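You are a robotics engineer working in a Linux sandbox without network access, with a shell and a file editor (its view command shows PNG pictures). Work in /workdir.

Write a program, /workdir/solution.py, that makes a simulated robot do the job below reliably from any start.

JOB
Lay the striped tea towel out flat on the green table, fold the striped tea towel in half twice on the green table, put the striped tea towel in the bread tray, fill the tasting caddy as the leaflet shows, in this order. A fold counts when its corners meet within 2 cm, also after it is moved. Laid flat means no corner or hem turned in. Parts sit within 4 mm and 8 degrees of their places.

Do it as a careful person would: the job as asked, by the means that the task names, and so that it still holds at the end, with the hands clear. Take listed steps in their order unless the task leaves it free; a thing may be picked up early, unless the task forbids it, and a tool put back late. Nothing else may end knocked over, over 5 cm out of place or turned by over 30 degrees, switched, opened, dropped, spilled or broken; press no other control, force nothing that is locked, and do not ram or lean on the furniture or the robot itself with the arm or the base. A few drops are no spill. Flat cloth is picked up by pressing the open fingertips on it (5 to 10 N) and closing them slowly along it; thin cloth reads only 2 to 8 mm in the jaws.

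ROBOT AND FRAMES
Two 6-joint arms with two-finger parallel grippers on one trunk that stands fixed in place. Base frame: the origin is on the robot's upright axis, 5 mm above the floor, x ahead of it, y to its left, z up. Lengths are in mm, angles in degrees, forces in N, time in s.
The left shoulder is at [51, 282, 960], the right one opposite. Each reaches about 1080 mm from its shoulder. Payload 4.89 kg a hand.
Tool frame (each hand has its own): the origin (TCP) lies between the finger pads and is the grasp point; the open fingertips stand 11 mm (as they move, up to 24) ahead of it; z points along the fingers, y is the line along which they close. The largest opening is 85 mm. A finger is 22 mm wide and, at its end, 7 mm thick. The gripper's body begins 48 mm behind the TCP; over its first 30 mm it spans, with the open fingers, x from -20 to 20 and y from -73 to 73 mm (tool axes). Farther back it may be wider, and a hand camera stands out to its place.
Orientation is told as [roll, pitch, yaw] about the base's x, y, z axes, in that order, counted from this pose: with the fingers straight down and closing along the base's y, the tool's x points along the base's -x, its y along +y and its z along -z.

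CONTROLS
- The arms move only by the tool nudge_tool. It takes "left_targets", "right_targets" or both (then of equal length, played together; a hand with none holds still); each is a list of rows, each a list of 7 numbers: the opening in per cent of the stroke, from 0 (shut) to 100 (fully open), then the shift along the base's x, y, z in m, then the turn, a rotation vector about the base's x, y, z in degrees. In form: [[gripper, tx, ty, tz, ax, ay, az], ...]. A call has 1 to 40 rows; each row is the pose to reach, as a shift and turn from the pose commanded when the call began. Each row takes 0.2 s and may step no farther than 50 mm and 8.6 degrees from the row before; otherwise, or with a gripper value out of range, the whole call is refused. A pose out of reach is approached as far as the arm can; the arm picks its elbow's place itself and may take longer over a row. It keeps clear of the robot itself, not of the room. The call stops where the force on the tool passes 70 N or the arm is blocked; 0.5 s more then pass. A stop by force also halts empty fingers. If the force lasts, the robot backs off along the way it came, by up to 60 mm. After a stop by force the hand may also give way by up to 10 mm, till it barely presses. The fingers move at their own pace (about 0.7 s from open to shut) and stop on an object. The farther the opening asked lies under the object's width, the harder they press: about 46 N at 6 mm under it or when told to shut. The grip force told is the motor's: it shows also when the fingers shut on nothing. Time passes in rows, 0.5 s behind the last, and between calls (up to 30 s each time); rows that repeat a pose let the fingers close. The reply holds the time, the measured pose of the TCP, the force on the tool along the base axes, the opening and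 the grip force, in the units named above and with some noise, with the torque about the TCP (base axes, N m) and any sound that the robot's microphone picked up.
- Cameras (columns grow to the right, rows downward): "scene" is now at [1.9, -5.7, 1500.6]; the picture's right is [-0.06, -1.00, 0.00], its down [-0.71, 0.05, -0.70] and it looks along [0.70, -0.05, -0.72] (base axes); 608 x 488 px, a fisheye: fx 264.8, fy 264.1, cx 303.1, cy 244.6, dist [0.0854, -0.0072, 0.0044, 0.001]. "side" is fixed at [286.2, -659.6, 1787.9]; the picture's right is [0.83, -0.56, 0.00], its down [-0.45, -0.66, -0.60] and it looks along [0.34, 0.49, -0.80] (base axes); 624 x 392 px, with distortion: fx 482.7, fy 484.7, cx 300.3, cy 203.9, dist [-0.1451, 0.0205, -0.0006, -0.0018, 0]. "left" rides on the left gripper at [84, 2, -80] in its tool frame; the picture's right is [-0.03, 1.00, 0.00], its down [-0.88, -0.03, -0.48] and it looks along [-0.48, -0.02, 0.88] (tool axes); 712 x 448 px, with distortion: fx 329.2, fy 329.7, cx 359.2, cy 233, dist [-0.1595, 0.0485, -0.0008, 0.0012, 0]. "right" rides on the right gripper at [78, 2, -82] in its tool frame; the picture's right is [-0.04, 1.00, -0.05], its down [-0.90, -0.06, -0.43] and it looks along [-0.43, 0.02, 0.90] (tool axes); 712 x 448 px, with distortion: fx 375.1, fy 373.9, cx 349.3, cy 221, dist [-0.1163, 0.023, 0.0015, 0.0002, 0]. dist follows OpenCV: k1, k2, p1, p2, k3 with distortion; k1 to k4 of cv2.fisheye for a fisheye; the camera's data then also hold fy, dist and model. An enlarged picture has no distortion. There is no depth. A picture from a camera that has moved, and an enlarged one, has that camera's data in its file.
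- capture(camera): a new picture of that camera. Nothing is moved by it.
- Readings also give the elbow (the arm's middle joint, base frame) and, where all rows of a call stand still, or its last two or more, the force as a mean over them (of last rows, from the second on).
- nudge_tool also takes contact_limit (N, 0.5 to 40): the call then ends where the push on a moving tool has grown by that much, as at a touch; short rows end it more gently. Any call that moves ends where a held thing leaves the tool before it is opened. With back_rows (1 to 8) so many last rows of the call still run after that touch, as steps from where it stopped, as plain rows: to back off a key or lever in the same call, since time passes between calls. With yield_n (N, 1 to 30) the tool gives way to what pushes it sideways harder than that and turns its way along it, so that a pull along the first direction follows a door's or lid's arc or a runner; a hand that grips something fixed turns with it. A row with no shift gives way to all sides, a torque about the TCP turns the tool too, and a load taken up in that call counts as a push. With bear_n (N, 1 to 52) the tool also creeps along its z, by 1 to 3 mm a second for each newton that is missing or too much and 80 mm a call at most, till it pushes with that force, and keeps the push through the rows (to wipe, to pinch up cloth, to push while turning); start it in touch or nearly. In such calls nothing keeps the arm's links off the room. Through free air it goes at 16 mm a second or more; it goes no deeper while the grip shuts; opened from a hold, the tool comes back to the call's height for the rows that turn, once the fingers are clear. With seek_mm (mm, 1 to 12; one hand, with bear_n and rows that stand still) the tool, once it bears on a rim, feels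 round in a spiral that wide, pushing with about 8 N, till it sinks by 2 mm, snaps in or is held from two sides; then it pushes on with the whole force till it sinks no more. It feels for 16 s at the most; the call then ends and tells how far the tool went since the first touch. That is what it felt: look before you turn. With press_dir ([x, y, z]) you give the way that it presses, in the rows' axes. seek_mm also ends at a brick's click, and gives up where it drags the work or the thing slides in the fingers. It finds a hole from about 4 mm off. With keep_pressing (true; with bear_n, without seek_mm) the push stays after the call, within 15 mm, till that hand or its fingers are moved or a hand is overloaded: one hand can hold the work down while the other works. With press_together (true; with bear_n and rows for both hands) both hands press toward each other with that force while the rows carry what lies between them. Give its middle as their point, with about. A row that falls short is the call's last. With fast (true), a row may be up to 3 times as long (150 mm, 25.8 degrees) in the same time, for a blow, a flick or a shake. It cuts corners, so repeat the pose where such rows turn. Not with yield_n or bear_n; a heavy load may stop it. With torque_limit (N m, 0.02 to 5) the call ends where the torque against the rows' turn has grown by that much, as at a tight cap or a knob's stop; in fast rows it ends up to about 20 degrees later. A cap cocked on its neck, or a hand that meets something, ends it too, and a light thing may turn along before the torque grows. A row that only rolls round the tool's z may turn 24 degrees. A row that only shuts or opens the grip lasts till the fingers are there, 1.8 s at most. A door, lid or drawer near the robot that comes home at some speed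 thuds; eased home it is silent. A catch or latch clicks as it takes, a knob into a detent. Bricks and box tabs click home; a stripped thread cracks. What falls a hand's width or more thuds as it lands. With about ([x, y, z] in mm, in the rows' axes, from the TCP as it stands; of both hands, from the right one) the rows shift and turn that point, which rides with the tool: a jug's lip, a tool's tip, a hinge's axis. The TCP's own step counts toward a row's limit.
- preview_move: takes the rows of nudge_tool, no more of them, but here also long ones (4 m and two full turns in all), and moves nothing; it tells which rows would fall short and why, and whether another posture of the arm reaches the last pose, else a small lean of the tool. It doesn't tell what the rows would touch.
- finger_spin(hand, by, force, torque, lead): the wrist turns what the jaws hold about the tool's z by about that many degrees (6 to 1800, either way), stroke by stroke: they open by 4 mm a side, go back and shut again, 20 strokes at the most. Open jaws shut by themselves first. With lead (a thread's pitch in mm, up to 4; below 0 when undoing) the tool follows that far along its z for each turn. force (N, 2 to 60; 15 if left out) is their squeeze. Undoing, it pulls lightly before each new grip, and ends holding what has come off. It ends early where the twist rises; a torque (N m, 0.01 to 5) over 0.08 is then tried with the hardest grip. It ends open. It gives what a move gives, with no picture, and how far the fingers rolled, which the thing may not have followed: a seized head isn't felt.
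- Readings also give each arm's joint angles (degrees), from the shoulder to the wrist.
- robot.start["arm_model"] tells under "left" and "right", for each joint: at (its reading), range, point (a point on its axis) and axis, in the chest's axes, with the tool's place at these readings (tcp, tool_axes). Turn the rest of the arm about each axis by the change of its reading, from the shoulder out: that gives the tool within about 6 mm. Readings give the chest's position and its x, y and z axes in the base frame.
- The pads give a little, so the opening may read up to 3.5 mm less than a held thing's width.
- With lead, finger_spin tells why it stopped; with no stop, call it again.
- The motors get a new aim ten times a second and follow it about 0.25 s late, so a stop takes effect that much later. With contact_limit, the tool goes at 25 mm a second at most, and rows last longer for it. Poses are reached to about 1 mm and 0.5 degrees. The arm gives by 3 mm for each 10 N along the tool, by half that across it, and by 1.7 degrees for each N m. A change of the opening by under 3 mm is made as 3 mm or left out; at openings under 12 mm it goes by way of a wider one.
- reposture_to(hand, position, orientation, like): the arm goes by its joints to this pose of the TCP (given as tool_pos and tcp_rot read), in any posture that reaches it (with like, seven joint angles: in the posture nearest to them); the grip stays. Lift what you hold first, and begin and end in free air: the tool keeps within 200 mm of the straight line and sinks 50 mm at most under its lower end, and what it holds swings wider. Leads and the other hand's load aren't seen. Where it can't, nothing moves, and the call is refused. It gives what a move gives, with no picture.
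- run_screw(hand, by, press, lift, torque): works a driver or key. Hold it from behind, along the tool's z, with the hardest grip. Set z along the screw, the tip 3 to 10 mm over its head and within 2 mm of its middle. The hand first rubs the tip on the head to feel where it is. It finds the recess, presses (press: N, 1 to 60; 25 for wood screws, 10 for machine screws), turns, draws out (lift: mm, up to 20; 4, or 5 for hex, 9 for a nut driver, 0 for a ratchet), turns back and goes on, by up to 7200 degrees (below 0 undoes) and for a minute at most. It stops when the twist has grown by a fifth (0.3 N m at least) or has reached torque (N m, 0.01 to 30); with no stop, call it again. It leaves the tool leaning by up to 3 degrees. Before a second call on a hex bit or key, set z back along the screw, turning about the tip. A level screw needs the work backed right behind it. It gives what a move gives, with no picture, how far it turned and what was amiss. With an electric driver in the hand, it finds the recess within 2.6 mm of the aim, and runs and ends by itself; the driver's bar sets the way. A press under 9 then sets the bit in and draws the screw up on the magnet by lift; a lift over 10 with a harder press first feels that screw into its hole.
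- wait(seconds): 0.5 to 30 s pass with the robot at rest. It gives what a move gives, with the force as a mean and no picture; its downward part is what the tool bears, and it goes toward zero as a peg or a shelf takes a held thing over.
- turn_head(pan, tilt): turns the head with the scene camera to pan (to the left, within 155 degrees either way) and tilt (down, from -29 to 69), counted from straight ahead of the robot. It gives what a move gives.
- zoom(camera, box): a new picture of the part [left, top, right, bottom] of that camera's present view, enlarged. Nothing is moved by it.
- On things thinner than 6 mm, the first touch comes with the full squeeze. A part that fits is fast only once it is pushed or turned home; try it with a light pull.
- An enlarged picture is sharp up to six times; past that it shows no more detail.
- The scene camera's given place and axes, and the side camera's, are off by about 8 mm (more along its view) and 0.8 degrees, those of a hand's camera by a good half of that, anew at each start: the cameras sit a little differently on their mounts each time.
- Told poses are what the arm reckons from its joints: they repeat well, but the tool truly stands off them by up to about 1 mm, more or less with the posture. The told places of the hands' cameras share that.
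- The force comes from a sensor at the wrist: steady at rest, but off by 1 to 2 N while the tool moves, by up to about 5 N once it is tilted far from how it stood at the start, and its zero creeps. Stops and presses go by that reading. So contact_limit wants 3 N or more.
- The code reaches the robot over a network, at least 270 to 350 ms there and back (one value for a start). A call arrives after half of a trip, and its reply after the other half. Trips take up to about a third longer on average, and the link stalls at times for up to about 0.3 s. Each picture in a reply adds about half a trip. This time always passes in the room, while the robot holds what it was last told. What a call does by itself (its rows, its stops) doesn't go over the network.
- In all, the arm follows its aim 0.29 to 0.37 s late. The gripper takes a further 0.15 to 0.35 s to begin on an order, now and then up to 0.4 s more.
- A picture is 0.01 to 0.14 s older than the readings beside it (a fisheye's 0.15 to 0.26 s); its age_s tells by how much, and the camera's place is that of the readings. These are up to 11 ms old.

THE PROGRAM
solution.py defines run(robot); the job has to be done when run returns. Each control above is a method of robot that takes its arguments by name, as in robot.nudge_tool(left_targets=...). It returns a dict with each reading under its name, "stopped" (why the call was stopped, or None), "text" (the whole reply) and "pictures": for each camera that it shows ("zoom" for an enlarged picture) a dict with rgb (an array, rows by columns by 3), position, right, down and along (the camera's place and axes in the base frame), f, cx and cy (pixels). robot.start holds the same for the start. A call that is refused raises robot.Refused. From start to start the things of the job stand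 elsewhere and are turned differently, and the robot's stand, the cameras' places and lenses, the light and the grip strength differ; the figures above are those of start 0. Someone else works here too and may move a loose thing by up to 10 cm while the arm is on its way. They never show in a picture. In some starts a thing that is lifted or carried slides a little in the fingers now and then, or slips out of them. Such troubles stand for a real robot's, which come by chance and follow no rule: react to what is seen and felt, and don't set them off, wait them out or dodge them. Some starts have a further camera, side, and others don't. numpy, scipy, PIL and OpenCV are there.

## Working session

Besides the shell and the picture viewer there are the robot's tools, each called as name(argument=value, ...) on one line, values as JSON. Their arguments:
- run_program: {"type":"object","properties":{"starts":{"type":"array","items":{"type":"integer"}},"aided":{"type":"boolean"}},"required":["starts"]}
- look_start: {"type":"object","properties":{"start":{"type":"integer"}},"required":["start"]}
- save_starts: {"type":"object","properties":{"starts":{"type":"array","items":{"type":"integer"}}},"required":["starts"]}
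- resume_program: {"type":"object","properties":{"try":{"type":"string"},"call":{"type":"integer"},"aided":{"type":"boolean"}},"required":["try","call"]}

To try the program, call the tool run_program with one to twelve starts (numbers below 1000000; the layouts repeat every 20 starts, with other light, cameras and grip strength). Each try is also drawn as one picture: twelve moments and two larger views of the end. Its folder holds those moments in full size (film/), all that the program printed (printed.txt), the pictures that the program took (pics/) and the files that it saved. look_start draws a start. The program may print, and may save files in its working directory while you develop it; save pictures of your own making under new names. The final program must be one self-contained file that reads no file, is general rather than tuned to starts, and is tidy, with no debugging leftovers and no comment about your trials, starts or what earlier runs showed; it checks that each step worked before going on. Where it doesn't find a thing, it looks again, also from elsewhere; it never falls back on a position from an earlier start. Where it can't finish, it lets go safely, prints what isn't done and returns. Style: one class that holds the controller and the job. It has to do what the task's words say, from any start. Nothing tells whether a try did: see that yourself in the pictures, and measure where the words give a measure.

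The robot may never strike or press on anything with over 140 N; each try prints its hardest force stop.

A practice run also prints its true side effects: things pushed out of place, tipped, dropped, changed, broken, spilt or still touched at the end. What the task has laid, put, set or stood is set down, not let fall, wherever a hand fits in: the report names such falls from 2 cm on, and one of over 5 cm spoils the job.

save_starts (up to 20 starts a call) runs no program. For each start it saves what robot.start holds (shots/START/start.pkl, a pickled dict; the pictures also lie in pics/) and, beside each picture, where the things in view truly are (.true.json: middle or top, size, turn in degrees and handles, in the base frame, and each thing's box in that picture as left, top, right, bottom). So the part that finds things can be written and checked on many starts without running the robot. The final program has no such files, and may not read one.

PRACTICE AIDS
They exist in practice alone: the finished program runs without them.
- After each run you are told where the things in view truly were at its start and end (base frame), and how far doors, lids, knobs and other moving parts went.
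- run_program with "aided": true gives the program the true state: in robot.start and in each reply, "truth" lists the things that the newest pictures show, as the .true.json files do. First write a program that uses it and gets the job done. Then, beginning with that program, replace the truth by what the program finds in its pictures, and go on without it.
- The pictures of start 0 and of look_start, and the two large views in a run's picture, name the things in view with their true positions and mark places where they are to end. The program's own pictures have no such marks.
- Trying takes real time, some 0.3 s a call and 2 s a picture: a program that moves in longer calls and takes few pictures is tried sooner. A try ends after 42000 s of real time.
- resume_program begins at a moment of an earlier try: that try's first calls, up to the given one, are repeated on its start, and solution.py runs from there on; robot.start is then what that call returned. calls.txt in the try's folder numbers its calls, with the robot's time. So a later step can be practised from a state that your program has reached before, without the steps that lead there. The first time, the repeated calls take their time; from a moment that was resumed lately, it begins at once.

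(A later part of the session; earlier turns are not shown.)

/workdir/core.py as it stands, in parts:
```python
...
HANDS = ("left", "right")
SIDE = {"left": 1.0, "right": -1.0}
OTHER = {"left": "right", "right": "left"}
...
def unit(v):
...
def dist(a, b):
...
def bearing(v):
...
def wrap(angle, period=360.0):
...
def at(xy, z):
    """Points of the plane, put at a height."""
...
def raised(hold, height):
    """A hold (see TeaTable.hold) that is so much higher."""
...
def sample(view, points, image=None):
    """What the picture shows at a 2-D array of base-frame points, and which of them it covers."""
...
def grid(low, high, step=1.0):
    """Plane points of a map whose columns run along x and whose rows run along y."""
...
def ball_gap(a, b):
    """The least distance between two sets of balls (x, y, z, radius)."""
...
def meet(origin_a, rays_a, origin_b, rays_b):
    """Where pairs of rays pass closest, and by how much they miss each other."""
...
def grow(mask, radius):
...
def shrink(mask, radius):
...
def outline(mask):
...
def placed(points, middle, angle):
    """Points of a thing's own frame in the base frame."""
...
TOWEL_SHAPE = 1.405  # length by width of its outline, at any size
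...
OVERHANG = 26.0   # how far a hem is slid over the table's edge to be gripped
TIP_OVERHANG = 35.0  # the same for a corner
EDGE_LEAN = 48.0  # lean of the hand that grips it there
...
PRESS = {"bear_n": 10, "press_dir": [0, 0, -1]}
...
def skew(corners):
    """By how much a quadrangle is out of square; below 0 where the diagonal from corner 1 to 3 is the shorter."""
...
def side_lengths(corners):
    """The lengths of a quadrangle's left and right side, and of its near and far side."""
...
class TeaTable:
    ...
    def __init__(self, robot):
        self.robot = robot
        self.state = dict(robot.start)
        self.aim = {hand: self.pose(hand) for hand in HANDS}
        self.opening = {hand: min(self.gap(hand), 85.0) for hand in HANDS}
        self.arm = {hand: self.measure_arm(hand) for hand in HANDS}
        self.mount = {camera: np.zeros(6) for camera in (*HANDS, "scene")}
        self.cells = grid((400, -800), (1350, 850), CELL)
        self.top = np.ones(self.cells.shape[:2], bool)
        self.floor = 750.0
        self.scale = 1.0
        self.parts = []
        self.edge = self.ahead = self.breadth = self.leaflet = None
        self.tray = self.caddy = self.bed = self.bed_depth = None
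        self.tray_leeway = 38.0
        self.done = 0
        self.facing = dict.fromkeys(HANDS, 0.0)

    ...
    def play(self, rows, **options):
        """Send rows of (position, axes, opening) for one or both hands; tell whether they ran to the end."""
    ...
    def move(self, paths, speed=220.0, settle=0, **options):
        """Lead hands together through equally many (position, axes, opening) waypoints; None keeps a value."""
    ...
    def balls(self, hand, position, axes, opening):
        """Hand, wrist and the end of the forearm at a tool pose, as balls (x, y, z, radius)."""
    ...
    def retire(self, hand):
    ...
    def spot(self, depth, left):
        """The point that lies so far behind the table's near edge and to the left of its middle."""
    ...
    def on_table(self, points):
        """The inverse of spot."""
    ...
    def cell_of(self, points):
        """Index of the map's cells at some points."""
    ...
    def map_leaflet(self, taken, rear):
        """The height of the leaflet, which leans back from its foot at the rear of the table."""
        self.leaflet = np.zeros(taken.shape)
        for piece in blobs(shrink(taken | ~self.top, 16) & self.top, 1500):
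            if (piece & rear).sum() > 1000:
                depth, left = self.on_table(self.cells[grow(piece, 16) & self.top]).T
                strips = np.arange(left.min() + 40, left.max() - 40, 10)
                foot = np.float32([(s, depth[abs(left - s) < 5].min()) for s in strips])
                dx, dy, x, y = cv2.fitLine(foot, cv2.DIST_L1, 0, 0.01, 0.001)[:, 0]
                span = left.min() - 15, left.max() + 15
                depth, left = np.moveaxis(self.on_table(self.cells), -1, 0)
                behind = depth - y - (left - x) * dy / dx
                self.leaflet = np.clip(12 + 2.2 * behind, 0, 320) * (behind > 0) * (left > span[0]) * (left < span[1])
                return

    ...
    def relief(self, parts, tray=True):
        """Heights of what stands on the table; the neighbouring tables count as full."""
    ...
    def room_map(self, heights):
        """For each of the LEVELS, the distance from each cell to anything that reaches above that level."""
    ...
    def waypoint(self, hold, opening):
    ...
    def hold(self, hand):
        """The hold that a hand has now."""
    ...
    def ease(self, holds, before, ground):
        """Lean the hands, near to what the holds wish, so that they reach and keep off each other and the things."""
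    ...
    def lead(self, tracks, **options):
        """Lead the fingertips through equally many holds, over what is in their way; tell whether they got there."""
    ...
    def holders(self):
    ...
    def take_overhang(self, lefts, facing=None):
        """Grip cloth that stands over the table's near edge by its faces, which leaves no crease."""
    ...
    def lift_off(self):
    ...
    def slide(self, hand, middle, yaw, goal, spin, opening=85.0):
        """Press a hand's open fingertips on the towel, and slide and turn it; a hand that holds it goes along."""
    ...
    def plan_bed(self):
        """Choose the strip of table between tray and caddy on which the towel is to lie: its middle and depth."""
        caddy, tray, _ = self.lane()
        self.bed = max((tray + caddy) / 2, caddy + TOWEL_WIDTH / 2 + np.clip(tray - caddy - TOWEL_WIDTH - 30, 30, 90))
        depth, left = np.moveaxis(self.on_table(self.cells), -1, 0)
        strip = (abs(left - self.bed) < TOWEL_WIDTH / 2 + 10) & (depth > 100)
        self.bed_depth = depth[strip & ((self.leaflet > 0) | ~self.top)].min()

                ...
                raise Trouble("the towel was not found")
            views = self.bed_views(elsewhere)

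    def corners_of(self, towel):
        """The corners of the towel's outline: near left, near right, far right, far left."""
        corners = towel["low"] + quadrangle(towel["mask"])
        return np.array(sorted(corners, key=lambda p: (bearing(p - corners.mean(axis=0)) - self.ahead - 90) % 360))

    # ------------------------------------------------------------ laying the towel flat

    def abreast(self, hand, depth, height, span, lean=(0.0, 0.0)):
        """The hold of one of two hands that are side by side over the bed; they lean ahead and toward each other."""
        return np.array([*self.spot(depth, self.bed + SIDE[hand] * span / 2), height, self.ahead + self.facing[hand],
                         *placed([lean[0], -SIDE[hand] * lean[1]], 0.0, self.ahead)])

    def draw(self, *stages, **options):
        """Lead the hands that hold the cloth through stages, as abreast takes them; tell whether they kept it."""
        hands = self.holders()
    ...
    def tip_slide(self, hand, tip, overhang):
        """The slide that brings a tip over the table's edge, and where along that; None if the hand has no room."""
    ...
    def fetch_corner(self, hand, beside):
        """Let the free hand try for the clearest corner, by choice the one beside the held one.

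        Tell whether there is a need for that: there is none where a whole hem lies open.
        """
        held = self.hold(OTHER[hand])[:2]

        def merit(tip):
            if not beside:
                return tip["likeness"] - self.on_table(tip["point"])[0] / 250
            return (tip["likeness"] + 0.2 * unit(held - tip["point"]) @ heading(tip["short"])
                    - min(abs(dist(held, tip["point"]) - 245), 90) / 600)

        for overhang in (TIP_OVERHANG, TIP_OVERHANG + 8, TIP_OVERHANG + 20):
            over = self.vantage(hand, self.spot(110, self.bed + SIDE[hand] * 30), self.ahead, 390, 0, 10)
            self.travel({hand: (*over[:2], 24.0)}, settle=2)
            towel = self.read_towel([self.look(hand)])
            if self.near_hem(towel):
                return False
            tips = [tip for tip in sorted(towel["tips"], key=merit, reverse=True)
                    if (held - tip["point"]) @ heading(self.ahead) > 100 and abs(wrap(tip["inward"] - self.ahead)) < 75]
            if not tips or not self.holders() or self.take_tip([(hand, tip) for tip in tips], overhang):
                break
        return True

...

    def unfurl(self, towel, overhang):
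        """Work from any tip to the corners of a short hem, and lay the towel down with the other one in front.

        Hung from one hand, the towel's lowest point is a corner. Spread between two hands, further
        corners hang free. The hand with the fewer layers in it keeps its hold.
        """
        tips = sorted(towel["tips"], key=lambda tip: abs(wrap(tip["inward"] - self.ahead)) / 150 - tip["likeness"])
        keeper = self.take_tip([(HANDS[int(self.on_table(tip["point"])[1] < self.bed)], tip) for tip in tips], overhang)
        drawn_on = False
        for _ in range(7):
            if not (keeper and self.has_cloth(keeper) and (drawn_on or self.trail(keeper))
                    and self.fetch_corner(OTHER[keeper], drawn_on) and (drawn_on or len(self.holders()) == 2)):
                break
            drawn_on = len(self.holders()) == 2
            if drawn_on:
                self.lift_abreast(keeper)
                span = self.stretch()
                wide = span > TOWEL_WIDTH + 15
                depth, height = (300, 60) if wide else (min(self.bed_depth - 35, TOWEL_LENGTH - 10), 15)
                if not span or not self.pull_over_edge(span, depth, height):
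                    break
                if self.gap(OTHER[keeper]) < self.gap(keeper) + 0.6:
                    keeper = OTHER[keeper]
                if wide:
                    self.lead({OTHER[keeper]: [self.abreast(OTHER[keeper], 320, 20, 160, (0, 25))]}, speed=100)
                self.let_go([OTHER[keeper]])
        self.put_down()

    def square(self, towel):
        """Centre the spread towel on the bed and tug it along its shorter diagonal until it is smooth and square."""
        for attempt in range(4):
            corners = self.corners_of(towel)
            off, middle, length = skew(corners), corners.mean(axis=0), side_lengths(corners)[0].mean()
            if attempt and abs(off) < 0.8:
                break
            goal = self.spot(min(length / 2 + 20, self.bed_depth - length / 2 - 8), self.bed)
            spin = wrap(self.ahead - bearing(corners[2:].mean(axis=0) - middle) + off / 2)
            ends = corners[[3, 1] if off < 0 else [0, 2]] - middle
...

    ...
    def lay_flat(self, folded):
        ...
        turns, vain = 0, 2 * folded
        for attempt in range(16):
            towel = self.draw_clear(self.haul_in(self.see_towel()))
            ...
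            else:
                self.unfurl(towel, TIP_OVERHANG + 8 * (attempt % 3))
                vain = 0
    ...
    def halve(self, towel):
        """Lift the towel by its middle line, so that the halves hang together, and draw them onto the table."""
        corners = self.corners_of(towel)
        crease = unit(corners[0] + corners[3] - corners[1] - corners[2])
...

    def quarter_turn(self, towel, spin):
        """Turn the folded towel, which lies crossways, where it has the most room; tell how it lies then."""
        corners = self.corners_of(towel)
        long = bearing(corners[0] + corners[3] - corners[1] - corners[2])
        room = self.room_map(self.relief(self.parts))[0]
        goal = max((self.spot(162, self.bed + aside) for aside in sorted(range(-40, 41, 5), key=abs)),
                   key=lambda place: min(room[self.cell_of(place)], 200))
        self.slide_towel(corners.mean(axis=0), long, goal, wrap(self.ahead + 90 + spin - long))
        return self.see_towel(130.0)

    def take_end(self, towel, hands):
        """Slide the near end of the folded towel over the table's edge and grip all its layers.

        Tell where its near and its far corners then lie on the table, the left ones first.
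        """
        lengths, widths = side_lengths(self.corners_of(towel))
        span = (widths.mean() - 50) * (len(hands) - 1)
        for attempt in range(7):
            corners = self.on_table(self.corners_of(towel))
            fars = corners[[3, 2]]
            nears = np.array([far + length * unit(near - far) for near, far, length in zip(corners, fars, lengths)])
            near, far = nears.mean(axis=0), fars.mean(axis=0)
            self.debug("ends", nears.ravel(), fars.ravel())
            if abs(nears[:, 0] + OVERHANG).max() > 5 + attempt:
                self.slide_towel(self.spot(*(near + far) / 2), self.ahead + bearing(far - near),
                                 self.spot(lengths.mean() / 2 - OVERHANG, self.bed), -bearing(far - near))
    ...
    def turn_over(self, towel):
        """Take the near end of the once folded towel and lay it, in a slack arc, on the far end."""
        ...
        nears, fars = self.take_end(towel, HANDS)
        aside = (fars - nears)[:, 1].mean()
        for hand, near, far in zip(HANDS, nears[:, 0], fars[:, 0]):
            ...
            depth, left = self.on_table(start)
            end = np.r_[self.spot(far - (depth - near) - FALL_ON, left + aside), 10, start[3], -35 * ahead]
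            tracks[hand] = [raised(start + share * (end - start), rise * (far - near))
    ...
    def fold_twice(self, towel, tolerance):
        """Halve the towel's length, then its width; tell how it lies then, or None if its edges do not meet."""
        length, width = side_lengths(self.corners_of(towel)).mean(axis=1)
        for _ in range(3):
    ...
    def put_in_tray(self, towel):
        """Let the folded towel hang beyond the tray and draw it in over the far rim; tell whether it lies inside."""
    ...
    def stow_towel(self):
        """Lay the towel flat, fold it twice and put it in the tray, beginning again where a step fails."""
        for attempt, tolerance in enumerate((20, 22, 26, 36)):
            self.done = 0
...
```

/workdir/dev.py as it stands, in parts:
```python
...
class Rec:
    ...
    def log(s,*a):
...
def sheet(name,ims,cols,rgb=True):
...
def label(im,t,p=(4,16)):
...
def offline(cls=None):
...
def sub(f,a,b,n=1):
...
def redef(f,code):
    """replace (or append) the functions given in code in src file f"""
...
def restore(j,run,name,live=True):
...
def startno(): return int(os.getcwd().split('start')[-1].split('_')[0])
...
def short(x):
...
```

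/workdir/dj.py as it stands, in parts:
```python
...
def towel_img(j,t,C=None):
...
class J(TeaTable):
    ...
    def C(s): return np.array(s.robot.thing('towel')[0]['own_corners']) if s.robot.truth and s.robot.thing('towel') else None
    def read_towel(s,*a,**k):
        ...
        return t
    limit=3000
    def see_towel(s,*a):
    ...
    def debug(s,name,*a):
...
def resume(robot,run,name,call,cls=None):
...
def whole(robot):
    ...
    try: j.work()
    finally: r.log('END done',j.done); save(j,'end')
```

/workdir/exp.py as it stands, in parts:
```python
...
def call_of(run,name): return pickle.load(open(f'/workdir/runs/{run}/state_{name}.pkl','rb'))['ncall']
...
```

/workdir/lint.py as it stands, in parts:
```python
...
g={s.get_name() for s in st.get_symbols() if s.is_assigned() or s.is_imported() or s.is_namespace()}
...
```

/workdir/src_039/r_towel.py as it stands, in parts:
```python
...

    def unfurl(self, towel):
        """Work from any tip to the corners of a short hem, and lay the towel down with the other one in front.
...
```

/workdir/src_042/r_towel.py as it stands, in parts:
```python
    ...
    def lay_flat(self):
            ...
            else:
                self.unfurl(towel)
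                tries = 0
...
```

View /workdir/v/a.png

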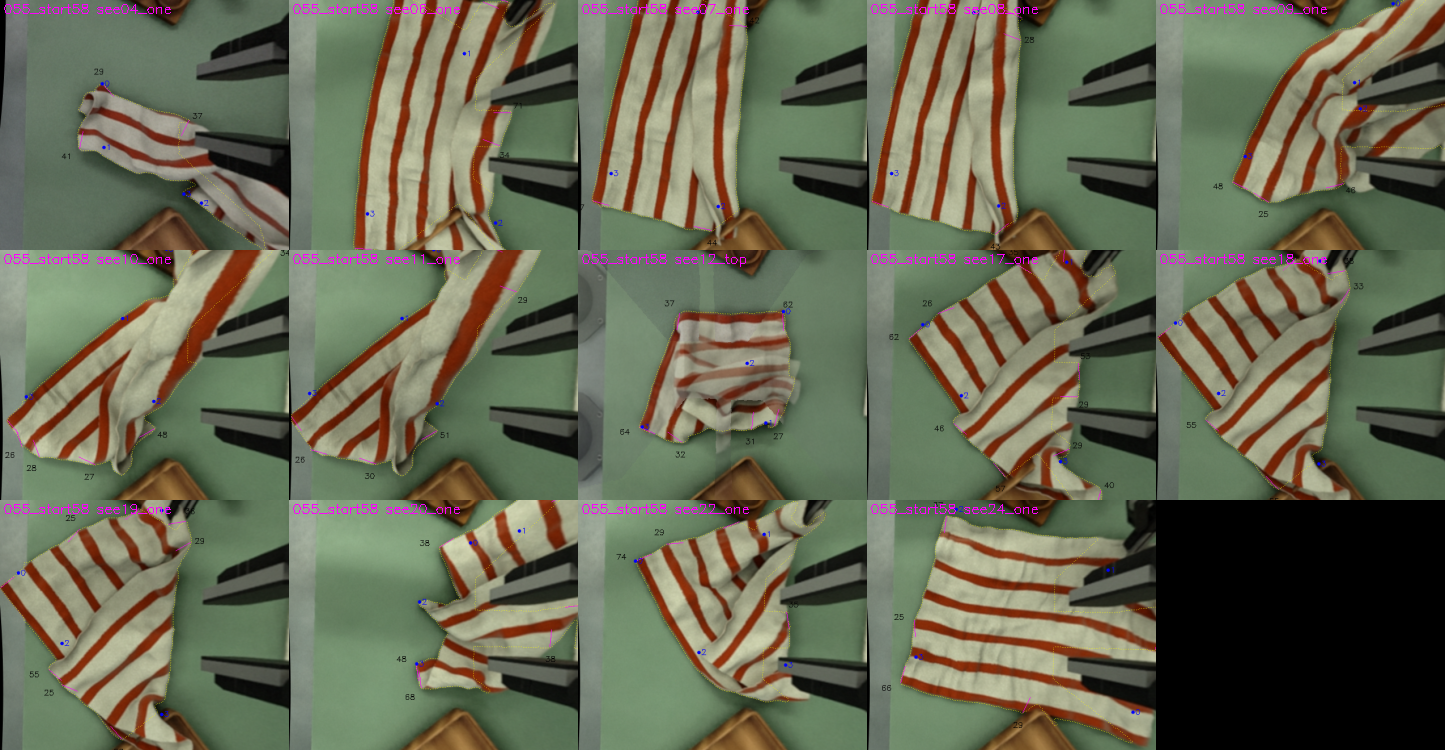

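```bash
cd /workdir && python3 m.py v/a.png 5 250 runs/055_start59/see0[6789]*.png runs/055_start59/see1[013568]*.png runs/055_start59/see2[12689]*.png; grep "^TC\|STATE" runs/055_start59/log.txt | sed -n '/see06/,/see30/p' | cut -c1-190 | paste - - | cut -c7-12,20- | head -24
```

```text
see06 3	TC top [[282, -1, 21], [257, 30, 25], [59, -66, 1], [182, 21, 19]] [0.18, 823.0]
see07 8	TC one [[135, -116, 1], [168, 29, 1], [340, 74, 175], [328, 97, 1]] [0.28, 937.0]
t [[64 400], [38, -192, 340], [71, 148, 462], [66, 73, 274]]	STATE see09 call 288
 [[288 15], [175, -214, 10], [357, 26, 1], [144, 75, 1]] [0.4, 813.0]	TC taut [[36, -238, 413], [148, -262, 350], [51, 70, 196], [70, 159, 460]]
see11 7	TC one [[277, -198, 2], [268, -251, 8], [51, 64, 16], [300, 124, 73]] [0.63, 809.0]
t [[704], [94, -213, 119], [58, -168, 498], [74, 75, 484]]	STATE see13 call 325
 [[47,, [86, -244, 1], [402, -166, 38], [395, 67, 47]] [0.78, 781.0]	STATE see14 call 330
 [[47,, [86, -244, 1], [402, -166, 38], [352, 88, 6]] [0.78, 779.0]	STATE see15 call 338
 [[47,, [93, -228, 1], [388, -156, 38], [366, 96, 4]] [0.79, 781.0]	STATE see16 call 355
 [[315], [324, -198, 20], [-17, -217, -63], [-9, 62, -90]] [0.79, 758.0]	STATE see17 call 362
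 [[422], [367, -188, 30], [33, -217, 12], [10, 65, 3]] [0.92, 764.0]	STATE see18 call 370
 [[424], [367, -182, 30], [38, -201, 12], [12, 81, 3]] [0.92, 764.0]	STATE see19 call 387
 [[-1,4], [-7, -204, -82], [317, -199, 9], [315, 87, 4]] [0.79, 747.0]	STATE see20 call 394
 [[9,  [22, -209, 1], [385, -188, 15], [425, 82, 3]] [0.92, 772.0]	STATE see21 call 402
 [[10,, [28, -195, 1], [378, -185, 5], [426, 90, 3]] [0.92, 765.0]	STATE see22 call 418
 [[34302], [323, 42, 1], [79, -18, 8], [179, -73, 2]] [0.39, 936.0]	TC taut [[79, 171, 459], [67, 71, 256], [63, -271, 394], [90, -211, 324]]
see24 7	TC one [[321, 140, 1], [97, 91, 1], [265, -230, 14], [186, -228, 1]] [0.48, 827.0]
t [[6404], [55, 124, 425], [38, -178, 425], [76, -239, 340]]	STATE see26 call 456
 [[76,, [282, 119, 40], [317, -111, 31], [287, -232, 1]] [0.59, 823.0]	TC taut [[69, -194, 482], [88, 51, 462], [96, 101, 134], [76, -118, 82]]
see28 4	TC one [[389, -183, 45], [407, 26, 13], [88, 140, 5], [29, -131, 3]] [0.82, 779.0]
end ca
```

View /workdir/v/a.png

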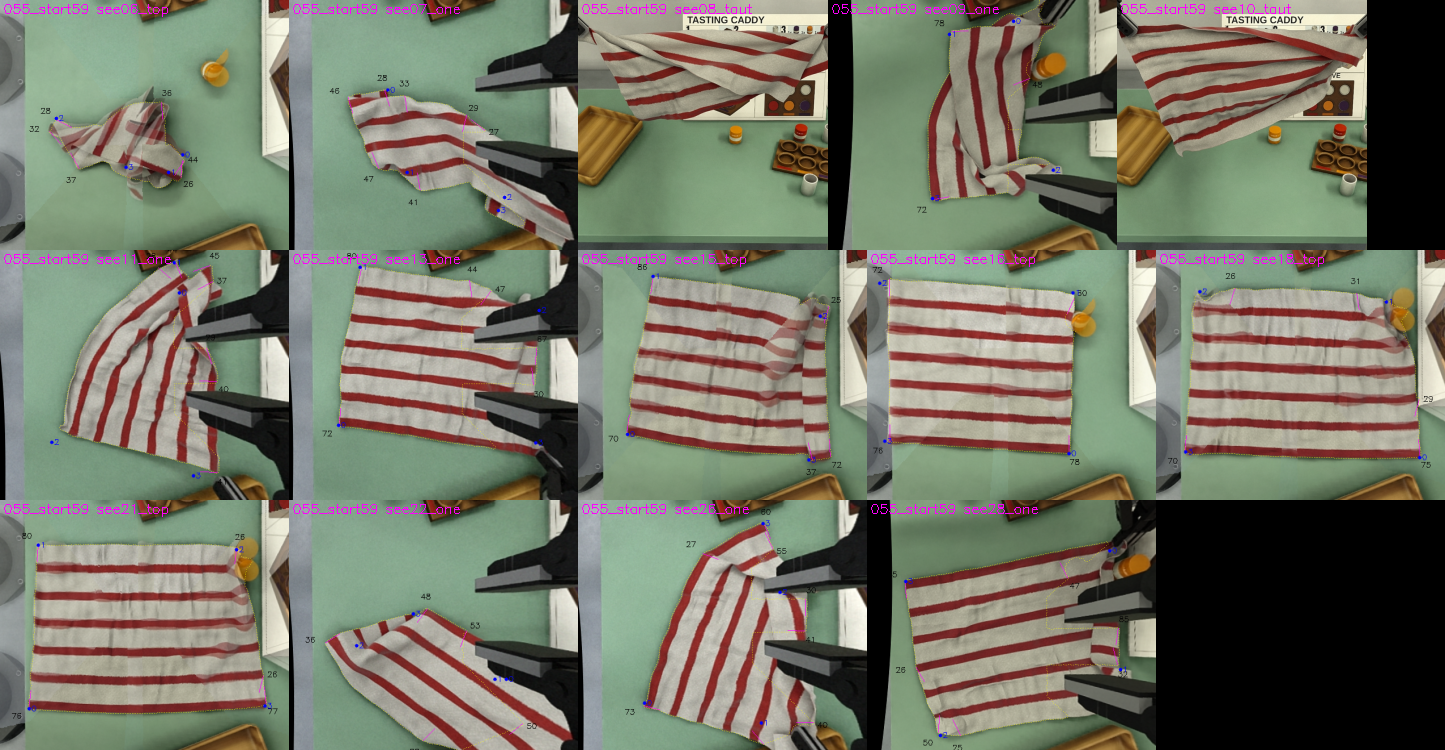

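```bash
cd /workdir && grep "carry_part\|spot_part" runs/055_start59/log.txt | cut -c1-170; python3 - <<'E'
from dj import *
for n in('see01','see02','see03','see05'):
    j=restore(offline(),'055_start59',n,False); print(short(j.parts), short(j.caddy), j.bed, j.bed_depth)
for d in sorted(glob.glob('runs/05[015]*')+glob.glob('runs/042*')):
    fs=sorted(glob.glob(d+'/state_see*.pkl')); s=pickle.load(open(fs[-1],'rb')); print(d[-2:],round(s['bed_depth']),round(s['scale'],3),end=' | ')
E
grep -B7 -m1 "DBG touch \[2" runs/055_start59/log.txt | cut -c1-200
```

```text
>> spot_part ['right', {'kind': 'pot', 'place': [768.7, -140.5], 'foot': 0.0}] = True cpu 0.2
>> carry_part [{'kind': 'pot', 'place': [915.0, -380.0], 'foot': 0.0}, [915.0, -380.0]] = True cpu 0.5
>> spot_part ['right', {'kind': 'purple', 'place': [960.0, -224.1], 'foot': 0.0}] = True cpu 0.2
>> carry_part [{'kind': 'purple', 'place': [615.0, -357.5], 'foot': 0.0}, [615.0, -357.5]] = True cpu 0.5
>> spot_part ['right', {'kind': 'pot', 'place': [652.0, -251.9], 'foot': 0.0}] = True cpu 0.2
>> carry_part [{'kind': 'pot', 'place': [715.0, -280.0], 'foot': 0.0}, [715.0, -280.0]] = True cpu 0.5
>> spot_part ['right', {'kind': 'orange', 'place': [916.2, -116.7], 'foot': 0.0}] = True cpu 0.2
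>> carry_part [{'kind': 'orange', 'place': [917.4, -116.1], 'foot': 0.0}, [937.5, -312.5]] = False cpu 0.5
>> spot_part ['right', {'kind': 'orange', 'place': [915.9, -116.6], 'foot': 0.0}] = True cpu 0.2
>> carry_part [{'kind': 'orange', 'place': [917.1, -115.9], 'foot': 0.0}, [942.5, -320.0]] = False cpu 0.5
>> spot_part ['right', {'kind': 'orange', 'place': [912.1, -115.1], 'foot': 0.0}] = True cpu 0.2
>> carry_part [{'kind': 'orange', 'place': [913.8, -114.2], 'foot': 0.0}, [935.0, -317.5]] = False cpu 0.5
>> spot_part ['right', {'kind': 'orange', 'place': [912.3, -115.0], 'foot': 0.0}] = True cpu 0.2
>> carry_part [{'kind': 'orange', 'place': [913.4, -114.1], 'foot': 0.0}, [935.0, -317.5]] = False cpu 0.5
[{'kind': 'pot', 'place': [652.7, -252.9], 'foot': 0.0}, {'kind': 'pot', 'place': [769.7, -141.4], 'foot': 0.0}, {'kind': 'pot', 'place': [677.5, -337.1], 'foot': 0.0}, {'kind': 'orange', 'place': [924.6, -301.4], 'foot': 0.0}, {'kind': 'purple', 'place': [958.8, -224.5], 'foot': 0.0}] [824.2, -301.7, 71.9, 1.0] -53.37211602846898 426.79783283360996
[{'kind': 'pot', 'place': [717.0, -279.9], 'foot': 0.0}, {'kind': 'pot', 'place': [915.3, -380.0], 'foot': 0.0}, {'kind': 'pot', 'place': [677.9, -337.5], 'foot': 0.0}, {'kind': 'orange', 'place': [917.1, -119.3], 'foot': 0.0}, {'kind': 'purple', 'place': [617.4, -357.3], 'foot': 0.0}] [824.6, -301.7, 71.9, 1.0] -53.37211602846901 426.79783283360996
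[{'kind': 'pot', 'place': [717.2, -279.8], 'foot': 0.0}, {'kind': 'pot', 'place': [677.8, -338.0], 'foot': 0.0}, {'kind': 'pot', 'place': [915.4, -379.8], 'foot': 0.0}, {'kind': 'orange', 'place': [916.9, -118.7], 'foot': 0.0}, {'kind': 'purple', 'place': [617.3, -357.2], 'foot': 0.0}] [824.6, -301.5, 71.9, 1.0] -53.37211602846901 426.79783283360996
[{'kind': 'pot', 'place': [914.8, -379.6], 'foot': 0.0}, {'kind': 'pot', 'place': [677.5, -337.6], 'foot': 0.0}, {'kind': 'pot', 'place': [716.9, -280.9], 'foot': 0.0}, {'kind': 'orange', 'place': [913.0, -116.4], 'foot': 0.0}, {'kind': 'purple', 'place': [617.1, -357.6], 'foot': 0.0}] [824.4, -301.4, 71.9, 1.0] -53.37211602846901 426.79783283360996
40 435 1.01 | 41 471 0.947 | 42 499 1.071 | 43 457 1.025 | 44 389 1.094 | 47 402 0.964 | 45 433 0.934 | 46 437 0.937 | 48 455 1.073 | 49 477 1.041 | 50 436 0.962 | 51 401 1.025 | 45 430 0.935 | 46 437 0.935 | 49 474 1.041 | 52 434 1.061 | 53 431 0.991 | 54 430 0.947 | 55 473 0.952 | 56 485 0.978 | 57 400 1.087 | 58 472 1.068 | 59 427 0.962 | 60 438 1.013 | #119 nudge_tool t=353.5 real=487 R[6] [914.6, -117.2, 816.5] [0, -10, 10] F[0.2, -0.1, 0.1] g48.5 
#120 capture t=None real=488 right pic56 TRUE [[863, 33, 755], [838, 64, 759], [640, -31, 735], [763, 55, 753]] open 0.18 top 823.0
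#121 nudge_tool t=356.6 real=490 R[6] [915.9, -116.0, 774.4] [0, -10, 10] F[1.1, 0.4, 0.7] g48.5 {'contact_limit': 6}
#122 nudge_tool t=358.5 real=492 R[3] [915.9, -115.9, 774.7] [0, -10, 10] F[0.5, 0.2, 0.7] g34.4 
#123 nudge_tool t=361.9 real=496 R[12] [935.6, -313.8, 816.7] [0, -10, 28] F[-0.4, 0.5, -0.8] g34.4 
#124 nudge_tool t=364.0 real=500 R[3] [938.6, -314.0, 804.9] [-1, -11, 28] F[0.8, -0.8, 35.0] g34.4 
#125 nudge_tool t=365.4 real=502 R[15] [940.3, -313.3, 800.8] [0, -11, 28] F[-0.4, 0.2, 1.3] g34.4 {'contact_limit': 5} STOP stopped in row 3 (right hand): the force on the tool changed by as much as 
DBG touch [26.16]
```

```bash
cd /workdir && cat > t31.py <<'E'
from dj import *
ims=[]
for run in ('042_start44','042_start47','050_start51','055_start57'):
    fs=sorted(glob.glob(f'runs/{run}/see*_top.png')); name=os.path.basename(fs[2])[:5]
    j=restore(offline(),run,name,False); t,C=pickle.load(open(f'runs/{run}/{name}.pkl','rb'))
    P=placed(grid((-30,-450),(620,450),1.5),j.edge,j.ahead)
    S=[sample(v,at(P,j.floor)) for v in t['views']]
    w=np.array([s[1]+1e-3 for s in S])[...,None]; im=np.ascontiguousarray(((np.array([s[0] for s in S])*w).sum(0)/w.sum(0)).astype(np.uint8))
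    m=(j.relief(j.parts)>0)[j.cell_of(P)]; im[m&~shrink(m,1)]=(255,255,0)
    cv2.rectangle(im,(20,int((j.bed-146+450)/1.5)),(int(443/1.5),int((j.bed+146+450)/1.5)),(0,0,255),1)
    ims.append(np.transpose(im,(1,0,2))[::-1,::-1])
sheet('v/a.png',ims,2)
E
python3 t31.py
```

```text
(no output)
```

View /workdir/v/a.png

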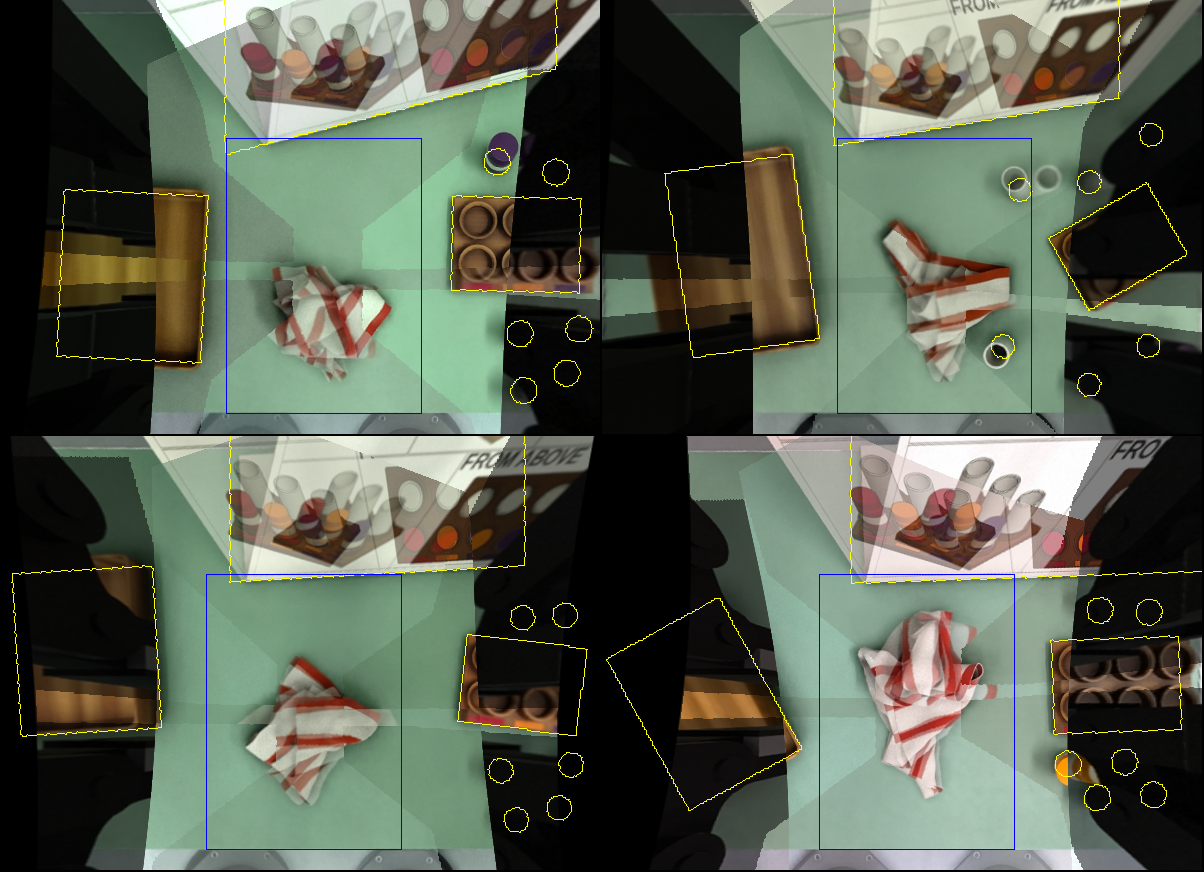

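```bash
cd /workdir && cat > t32.py <<'E'
from dj import *
from multiprocessing import Pool
def one(a):
    run,flat,name,k=a; cv2.setNumThreads(1)
    j=restore(offline(),run,name,False); t,C=pickle.load(open(f'runs/{run}/{name}.pkl','rb')); t=j.read_towel(t['views'])
    L,W=side_lengths(j.corners_of(j.read_towel(pickle.load(open(f'runs/{flat}.pkl','rb'))[0]['views']))).mean(1); L=max(L,1.405*W)
    pairs=[(0,3),(1,2)] if k==1 else itertools.combinations(range(4),2)
    err=max(dist(C[a],C[b]) for a,b in pairs); want=np.array([L/2,W] if k==1 else [W/2,L/2])
    out=f'{run} {name} k{k} true {err:3.0f} quad {(side_lengths(j.corners_of(t))-want[:,None]).ravel().round()} skew {skew(j.corners_of(t)):.1f}'
    for r in (0,9):
        m=grow(shrink(t['mask'],r),r); out+=f' r{r} {(np.sort(cv2.minAreaRect(outline(m))[1])-want).round()}'
    return k,err,out+f" area {t['mask'].sum()/want.prod():.3f}",label(towel_img(j,t,C)[40:400,20:340],f'{run[-2:]} {err:.0f}')
if __name__=='__main__':
    A=[]
    for d in sorted(sum((glob.glob('runs/'+a+'*') for a in sys.argv[1:]),[])):
        flat='051_start53/see16'; k=1
        for l in open(d+'/log.txt'):
            if l.startswith('STATE see'): name=l.split()[1]
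            if l.startswith('>> halve') and (k==0 or d<'runs/052' and k==2): flat=d[5:]+'/'+name; k=0
            if l.startswith('>> square'): k=0
            if l.startswith('DBG folded'): k+=1; A.append((d[5:],flat,name,k))
    R=sorted(Pool(6).map(one,A),key=lambda r:r[:2])
    for r in R: print(r[2])
    sheet('v/a.png',[r[3][::2,::2] for r in R],9)
E
python3 t32.py 051 053 054 055
```

```text
051_start54 see43 k1 true   4 quad [-26. -23. -32. -30.] skew -0.5 r0 [-20. -27.] r9 [-20. -27.] area 0.796
051_start45 see20 k1 true   4 quad [ 0. -2.  3.  0.] skew -0.5 r0 [6. 4.] r9 [6. 4.] area 1.012
051_start53 see18 k1 true   5 quad [ 1. -1.  7.  0.] skew 0.8 r0 [5. 9.] r9 [5. 9.] area 1.019
055_start55 see25 k1 true   6 quad [-0.  0.  0.  3.] skew -0.2 r0 [5. 4.] r9 [4. 4.] area 1.015
051_start46 see22 k1 true   7 quad [-0. -1.  4.  4.] skew -0.3 r0 [5. 6.] r9 [4. 6.] area 1.019
055_start60 see25 k1 true   9 quad [1. 1. 0. 4.] skew -0.1 r0 [6. 5.] r9 [6. 5.] area 1.021
051_start54 see21 k1 true  11 quad [2. 1. 9. 3.] skew -1.3 r0 [ 7. 10.] r9 [ 7. 10.] area 1.034
055_start56 see27 k1 true  13 quad [-3.  0.  3.  7.] skew 0.5 r0 [5. 8.] r9 [5. 8.] area 1.019
055_start57 see20 k1 true  43 quad [-2.  5. 13. -1.] skew 2.2 r0 [14. 17.] r9 [13. 15.] area 1.034
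054_start53 see04 k2 true  13 quad [ 5.  2. -4.  1.] skew -1.0 r0 [8. 3.] r9 [7. 3.] area 1.026
055_start56 see34 k2 true  13 quad [-1.  1. -1. -0.] skew 0.4 r0 [3. 3.] r9 [3. 3.] area 1.005
055_start55 see29 k2 true  15 quad [-1.  1.  2.  1.] skew -0.9 r0 [3. 4.] r9 [2. 4.] area 1.015
053_start53 see12 k2 true  16 quad [ 4.  6. -2. -2.] skew 0.7 r0 [8. 1.] r9 [8. 1.] area 1.030
055_start60 see28 k2 true  17 quad [2. 4. 0. 7.] skew 0.1 r0 [6. 9.] r9 [6. 9.] area 1.047
051_start45 see22 k2 true  22 quad [ 2.  5.  8. -7.] skew 0.5 r0 [6. 9.] r9 [6. 9.] area 1.038
051_start46 see24 k2 true  24 quad [ 9.  6.  8. -2.] skew -1.7 r0 [13.  8.] r9 [10.  8.] area 1.068
051_start53 see20 k2 true  24 quad [  8.   9.   8. -10.] skew -1.2 r0 [13.  8.] r9 [11.  8.] area 1.055
055_start57 see26 k2 true  44 quad [-6.  0. -6. 14.] skew 0.5 r0 [ 1. 14.] r9 [ 1. 12.] area 1.000
051_start54 see23 k2 true  47 quad [26.  4. 12. -5.] skew -3.6 r0 [31. 12.] r9 [28. 11.] area 1.109
```

```bash
cd /workdir && for n in 55 56 60; do grep "^TC\|DBG ends\|DBG down\|DBG folded" runs/055_start$n/log.txt | awk '/DBG folded/{n++} n==1' | cut -c1-150; echo; done; python3 m.py v/a.png 5 250 runs/055_start55/see2[6-9]*.png runs/055_start55/see30*.png runs/055_start56/see2[89]*.png runs/055_start56/see3[345]*.png runs/055_start60/see2[5-9]*.png
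```

```text
DBG folded [[-0.3, 0.5, 0.5, 3.5], 206.8, 294.14]
TC top [[8, 22, 2], [290, 55, 6], [290, 56, 1], [8, 22, 1]] [0.49, 754.0]
DBG ends [[5.6, 25.0, 30.0, -179.7], [291.2, 57.9, 320.2, -143.3]]
TC top [[-21, 54, -3], [270, 43, 7], [269, 43, 1], [-20, 53, -6]] [0.49, 752.0]
DBG ends [[-17.2, 59.3, -27.1, -148.3], [270.0, 47.8, 265.2, -157.5]]
TC top [[-22, 53, -12], [267, 46, 7], [267, 46, 1], [-20, 54, -15]] [0.48, 752.0]
DBG ends [[-20.3, 58.5, -28.0, -149.4], [267.0, 49.7, 264.4, -156.5]]
DBG down [[2.3, 2.3]]
TC top [[269, 41, 12], [271, 45, 4], [270, 45, 1], [265, 41, 15]] [0.26, 760.0]

DBG folded [[-2.8, 0.1, 3.3, 7.0], 206.7, 291.75]
TC top [[29, 62, 2], [288, 70, 11], [285, 73, 2], [19, 58, 1]] [0.47, 763.0]
DBG ends [[20.0, 59.0, 18.2, -149.4], [291.2, 69.8, 316.1, -133.3]]
TC top [[-14, 51, -10], [251, 48, 11], [249, 52, 2], [-18, 47, -20]] [0.48, 756.0]
DBG ends [[-16.7, 49.6, -31.4, -161.3], [254.7, 48.8, 266.9, -154.0]]
TC top [[-15, 52, -11], [251, 48, 11], [250, 51, 2], [-19, 47, -20]] [0.48, 755.0]
DBG ends [[-16.6, 50.9, -32.5, -161.6], [254.8, 48.4, 265.8, -153.3]]
TC top [[-15, 52, -11], [252, 47, 11], [250, 51, 2], [-19, 48, -20]] [0.48, 754.0]
DBG ends [[-15.7, 51.0, -32.9, -161.0], [255.7, 48.2, 265.4, -154.4]]
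TC top [[-17, 53, -11], [252, 47, 11], [250, 50, 2], [-20, 48, -21]] [0.48, 753.0]
DBG ends [[-15.7, 51.8, -34.8, -160.0], [255.7, 47.2, 263.6, -154.9]]
TC top [[-16, 53, -12], [252, 47, 11], [250, 50, 2], [-20, 48, -21]] [0.48, 753.0]
DBG ends [[-16.1, 51.9, -35.1, -159.9], [255.2, 47.2, 263.3, -154.7]]
DBG down [[2.3, 1.9]]
TC top [[260, 48, 11], [261, 44, 4], [261, 46, 1], [262, 46, 14]] [0.25, 758.0]

DBG folded [[1.2, 1.1, 0.1, 3.6], 207.9, 295.93]
TC top [[302, 63, 3], [19, 41, 3], [10, 44, 2], [300, 63, 1]] [0.5, 747.0]
DBG ends [[9.9, 48.9, 20.3, -161.3], [303.7, 65.4, 317.6, -143.3]]
TC top [[271, 67, 3], [-14, 65, -5], [-23, 70, -10], [270, 67, 1]] [0.5, 743.0]
DBG ends [[-21.7, 74.0, -27.5, -134.6], [272.5, 68.9, 270.3, -141.5]]
DBG down [[2.4, 2.4]]
TC top [[272, 71, 3], [272, 58, 11], [271, 63, 13], [270, 71, 1]] [0.27, 753.0]
```

View /workdir/v/a.png

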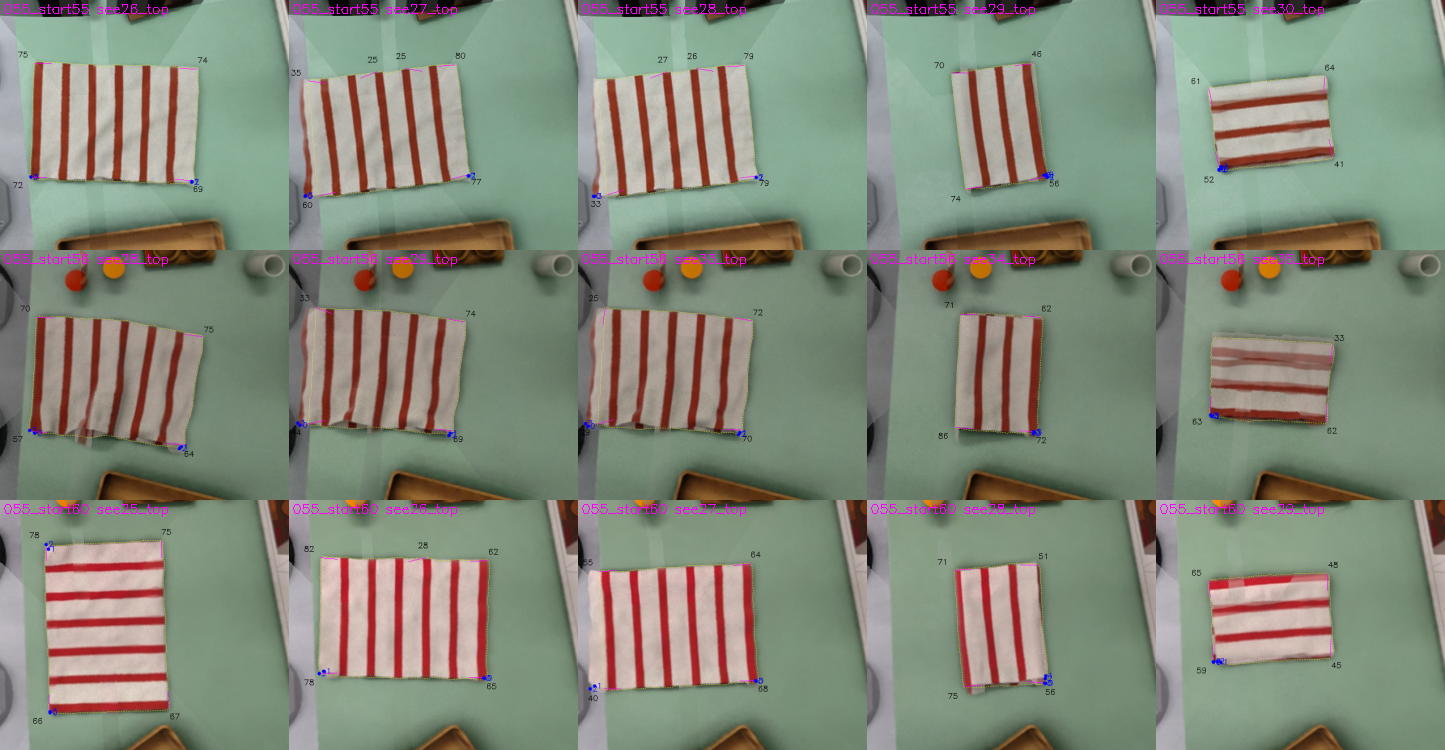

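```bash
cd /workdir && cat > e.py <<'E'
from dev import *
redef('q_cloth','''
    def poise(self, strokes, openings, spin=0.0):
        """Bring the fingertips just over the starts of strokes, leant to reach their ends; tell if they got there."""
        starts, ends = ({hand: np.array([*strokes[hand][k], height, self.hold(hand)[3] + turned, 0, 0]) for hand in HANDS}
                        for k, height, turned in ((0, 13, -spin / 2), (-1, 50, spin / 2)))
        self.move({hand: [(None, None, openings.get(hand, 0.0))] for hand in HANDS})
        for hand, end in self.ease(ends, ends, np.zeros(self.top.shape)).items():
            starts[hand][4:] = 1.15 * end[4:]
        return self.lead({hand: [raised(hold, 50), hold] for hand, hold in starts.items()}, speed=180)

    def rub(self, strokes, spin=0.0):
        """Press both hands' shut fingers on the cloth and draw it along strokes of equally many points.

        From the strokes' second point on, the hands turn by spin.
        """
        if self.poise(strokes, {}, spin):
            legs = np.linalg.norm(np.diff(list(strokes.values()), axis=1), axis=-1).max(axis=0)
            rows = {}
            for hand, stroke in strokes.items():
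                steps = np.zeros((len(stroke), 6))
                steps[:, :2], steps[1:, 3] = stroke - stroke[0], np.linspace(0, spin, len(legs))
                parts = [np.linspace(*steps[k:k + 2], 3 + int(leg / max(6, legs.sum() / (35 - 3 * len(legs)))))
                         for k, leg in enumerate(legs)]
                rows[hand] = [self.waypoint(self.hold(hand) + step, 0.0) for step in np.vstack([steps[[0] * 5], *parts])]
            self.play(rows, **PRESS)
        self.lift_off()
''')
redef('s_fold','''
    def quarter_turn(self, towel, spin):
        """Turn the folded towel, which lies crossways, where it has the most room; tell how it lies then."""
        room = self.room_map(self.relief(self.parts))[0]
        goal = max((self.spot(160, self.bed + aside) for aside in sorted(range(-40, 41, 5), key=abs)),
                   key=lambda place: min(room[self.cell_of(place)], 200))
        for _ in range(3):
            corners = self.corners_of(towel)
            depth, width = side_lengths(corners).mean(axis=1)
            if depth > width:
                break
            angle = bearing(corners[0] + corners[3] - corners[1] - corners[2]) - 90
            spots = np.outer([1, -1], [np.copysign(depth / 2 - 28, spin), 76])
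            strokes = [placed(spots, corners.mean(axis=0), angle),
                       *(placed(spots, goal, turned) for turned in np.linspace(angle, self.ahead + spin, 6))]
            self.rub(dict(zip(HANDS, np.swapaxes(strokes, 0, 1))), self.ahead + spin - angle)
            towel = self.see_towel(130.0)
        return towel

    def misfit(self, towel, depth, width):
        """By how much the folded towel's outline is off the size that it has where its edges meet."""
        excess = np.sort(cv2.minAreaRect(outline(towel["mask"]))[1]) - [depth, width]
        self.debug("folded", excess, depth, width)
        return abs(excess).max()
''')
sub('s_fold','(20, 22, 26, 36)','(12, 13, 16, 30)')
sub('s_fold','''length, width = side_lengths(self.corners_of(towel))''','''length, width = side_lengths(self.spread_corners(towel))''')
sub('s_fold','''onto the table."""
        corners = self.corners_of(towel)''','''onto the table."""
        corners = self.spread_corners(towel)''')
sub('s_fold','10, start[3], -35 * ahead]','9, start[3], -EDGE_LEAN * ahead]')
sub('s_fold','aside = (fars - nears)[:, 1].mean()','aside = (fars - nears)[:, 1].mean() + 3')
sub('s_fold','if abs(nears[:, 0] + OVERHANG).max() > 5 + attempt:','if max(abs(near[0] + OVERHANG), abs(bearing(far - near))) > 3 + attempt:')
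sub('r_towel','''    # ------------------------------------------------------------ laying the towel flat
''','''    def spread_corners(self, towel):
        """The spread towel's corners; those that droop over the table's edge are put where they would lie flat."""
        corners = self.corners_of(towel)
        lengths, widths = side_lengths(corners)
        if self.on_table(corners)[:, 0].min() < 2:
            length = max(*lengths, TOWEL_SHAPE * widths.mean())
            corners[:2] = [far + length * unit(near - far) for near, far in zip(corners, corners[[3, 2]])]
        return corners

    # ------------------------------------------------------------ laying the towel flat
''')
sub('r_towel','''            corners = self.corners_of(towel)
            off, middle''','''            corners = self.spread_corners(towel)
            off, middle''')
sub('r_towel','self.bed_depth - length / 2 - 8','self.bed_depth - length / 2 - 5')
sub('r_towel','TOWEL_WIDTH / 2 + 10) & (depth > 100)','TOWEL_WIDTH / 2 + 5) & (depth > 100)')
sub('n_survey','''                span = left.min() - 15, left.max() + 15
''','')
sub('n_survey','(behind > 0) * (left > span[0]) * (left < span[1])','(behind > 0) * grow(piece, 24)')
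sub('d_towel','TIP_OVERHANG = 35.0  # the same for a corner','TIP_OVERHANGS = (35.0, 45.0, 65.0, 85.0)  # the same for a corner, at first and after each miss')
sub('m_motion','self.done = 0','self.done = self.misses = 0')
redef('r_towel','''
    def take_tip(self, choices):
        """Grip, at the table's edge, the first tip of some (hand, tip) that its hand can get at; tell that hand.

        The hand's camera is put on the side of the short hem, so that the wrist can follow that hem later.
        """
        for hand, tip in choices:
            plan = self.tip_slide(hand, tip, TIP_OVERHANGS[self.misses % len(TIP_OVERHANGS)])
            if plan:
                if not self.holders():
                    self.retire(OTHER[hand])
                facing = np.copysign(90, wrap(tip["inward"] - tip["short"]))
                taken = self.slide(hand, *plan[0]) and self.take_overhang({hand: plan[1]}, facing)
                self.misses = 0 if taken else self.misses + 1
                return hand if taken else None
        return None
''')
sub('r_towel','for overhang in (TIP_OVERHANG, TIP_OVERHANG + 8, TIP_OVERHANG + 20):','for _ in TIP_OVERHANGS:')
sub('r_towel','for tip in tips], overhang)','for tip in tips])',2)
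sub('r_towel','def unfurl(self, towel, overhang)','def unfurl(self, towel)')
sub('r_towel','self.unfurl(towel, TIP_OVERHANG + 8 * (attempt % 3))','self.unfurl(towel)')
sub('r_towel','for attempt in range(16)','for _ in range(20)')
E
python3 e.py; python3 lint.py | grep -v "unused local"; sed -i 's/limit=3000/limit=4500/' dj.py
cat > t33.py <<'E'
from dj import *
for run in ('055_start57','055_start56','055_start58'):
    j=restore(offline(),run,'see10',False)
    for d,spin in((205,-90),(145,90)):
        spots=np.outer([1,-1],[np.copysign(d/2-28,spin),76]); g=[]
        for s in np.linspace(0,1,5):
            P=placed(spots,j.spot(160,j.bed),j.ahead+s*spin)
            g.append(round(ball_gap(*[j.balls(h,*j.waypoint(np.r_[p,2,j.ahead-SIDE[h]*90+(s-.5)*spin,0,0],0.)) for h,p in zip(HANDS,P)])))
        print(run,spin,g)
E
python3 t33.py
cat > solution.py <<'E'
import sys; sys.path.insert(0,"/workdir")
from exp import *
ST={45:'see20',46:'see22',53:'see18',54:'see21'}
def run(robot):
    n=startno(); run=f'051_start{n}'
    r,j=resume(robot,run,ST[n],call_of(run,ST[n]))
    t=j.see_towel(130.)
    L,W=side_lengths(j.corners_of(t)).mean(1)
    j.turn_over(j.quarter_turn(t,-90))
    t=j.see_towel(130.)
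    j.misfit(t,W/2,L)
    j.put_in_tray(t); r.log('END done')
E
```

```text
unused globals {'run'}
missing set() unused {'work', '__init__'}
long [1499]
055_start57 -90 [91, 103, 103, 103, 83]
055_start57 90 [66, 66, 66, 66, 36]
055_start56 -90 [87, 103, 103, 103, 88]
055_start56 90 [66, 66, 66, 66, 32]
055_start58 -90 [90, 103, 103, 103, 84]
055_start58 90 [66, 66, 66, 66, 36]
```

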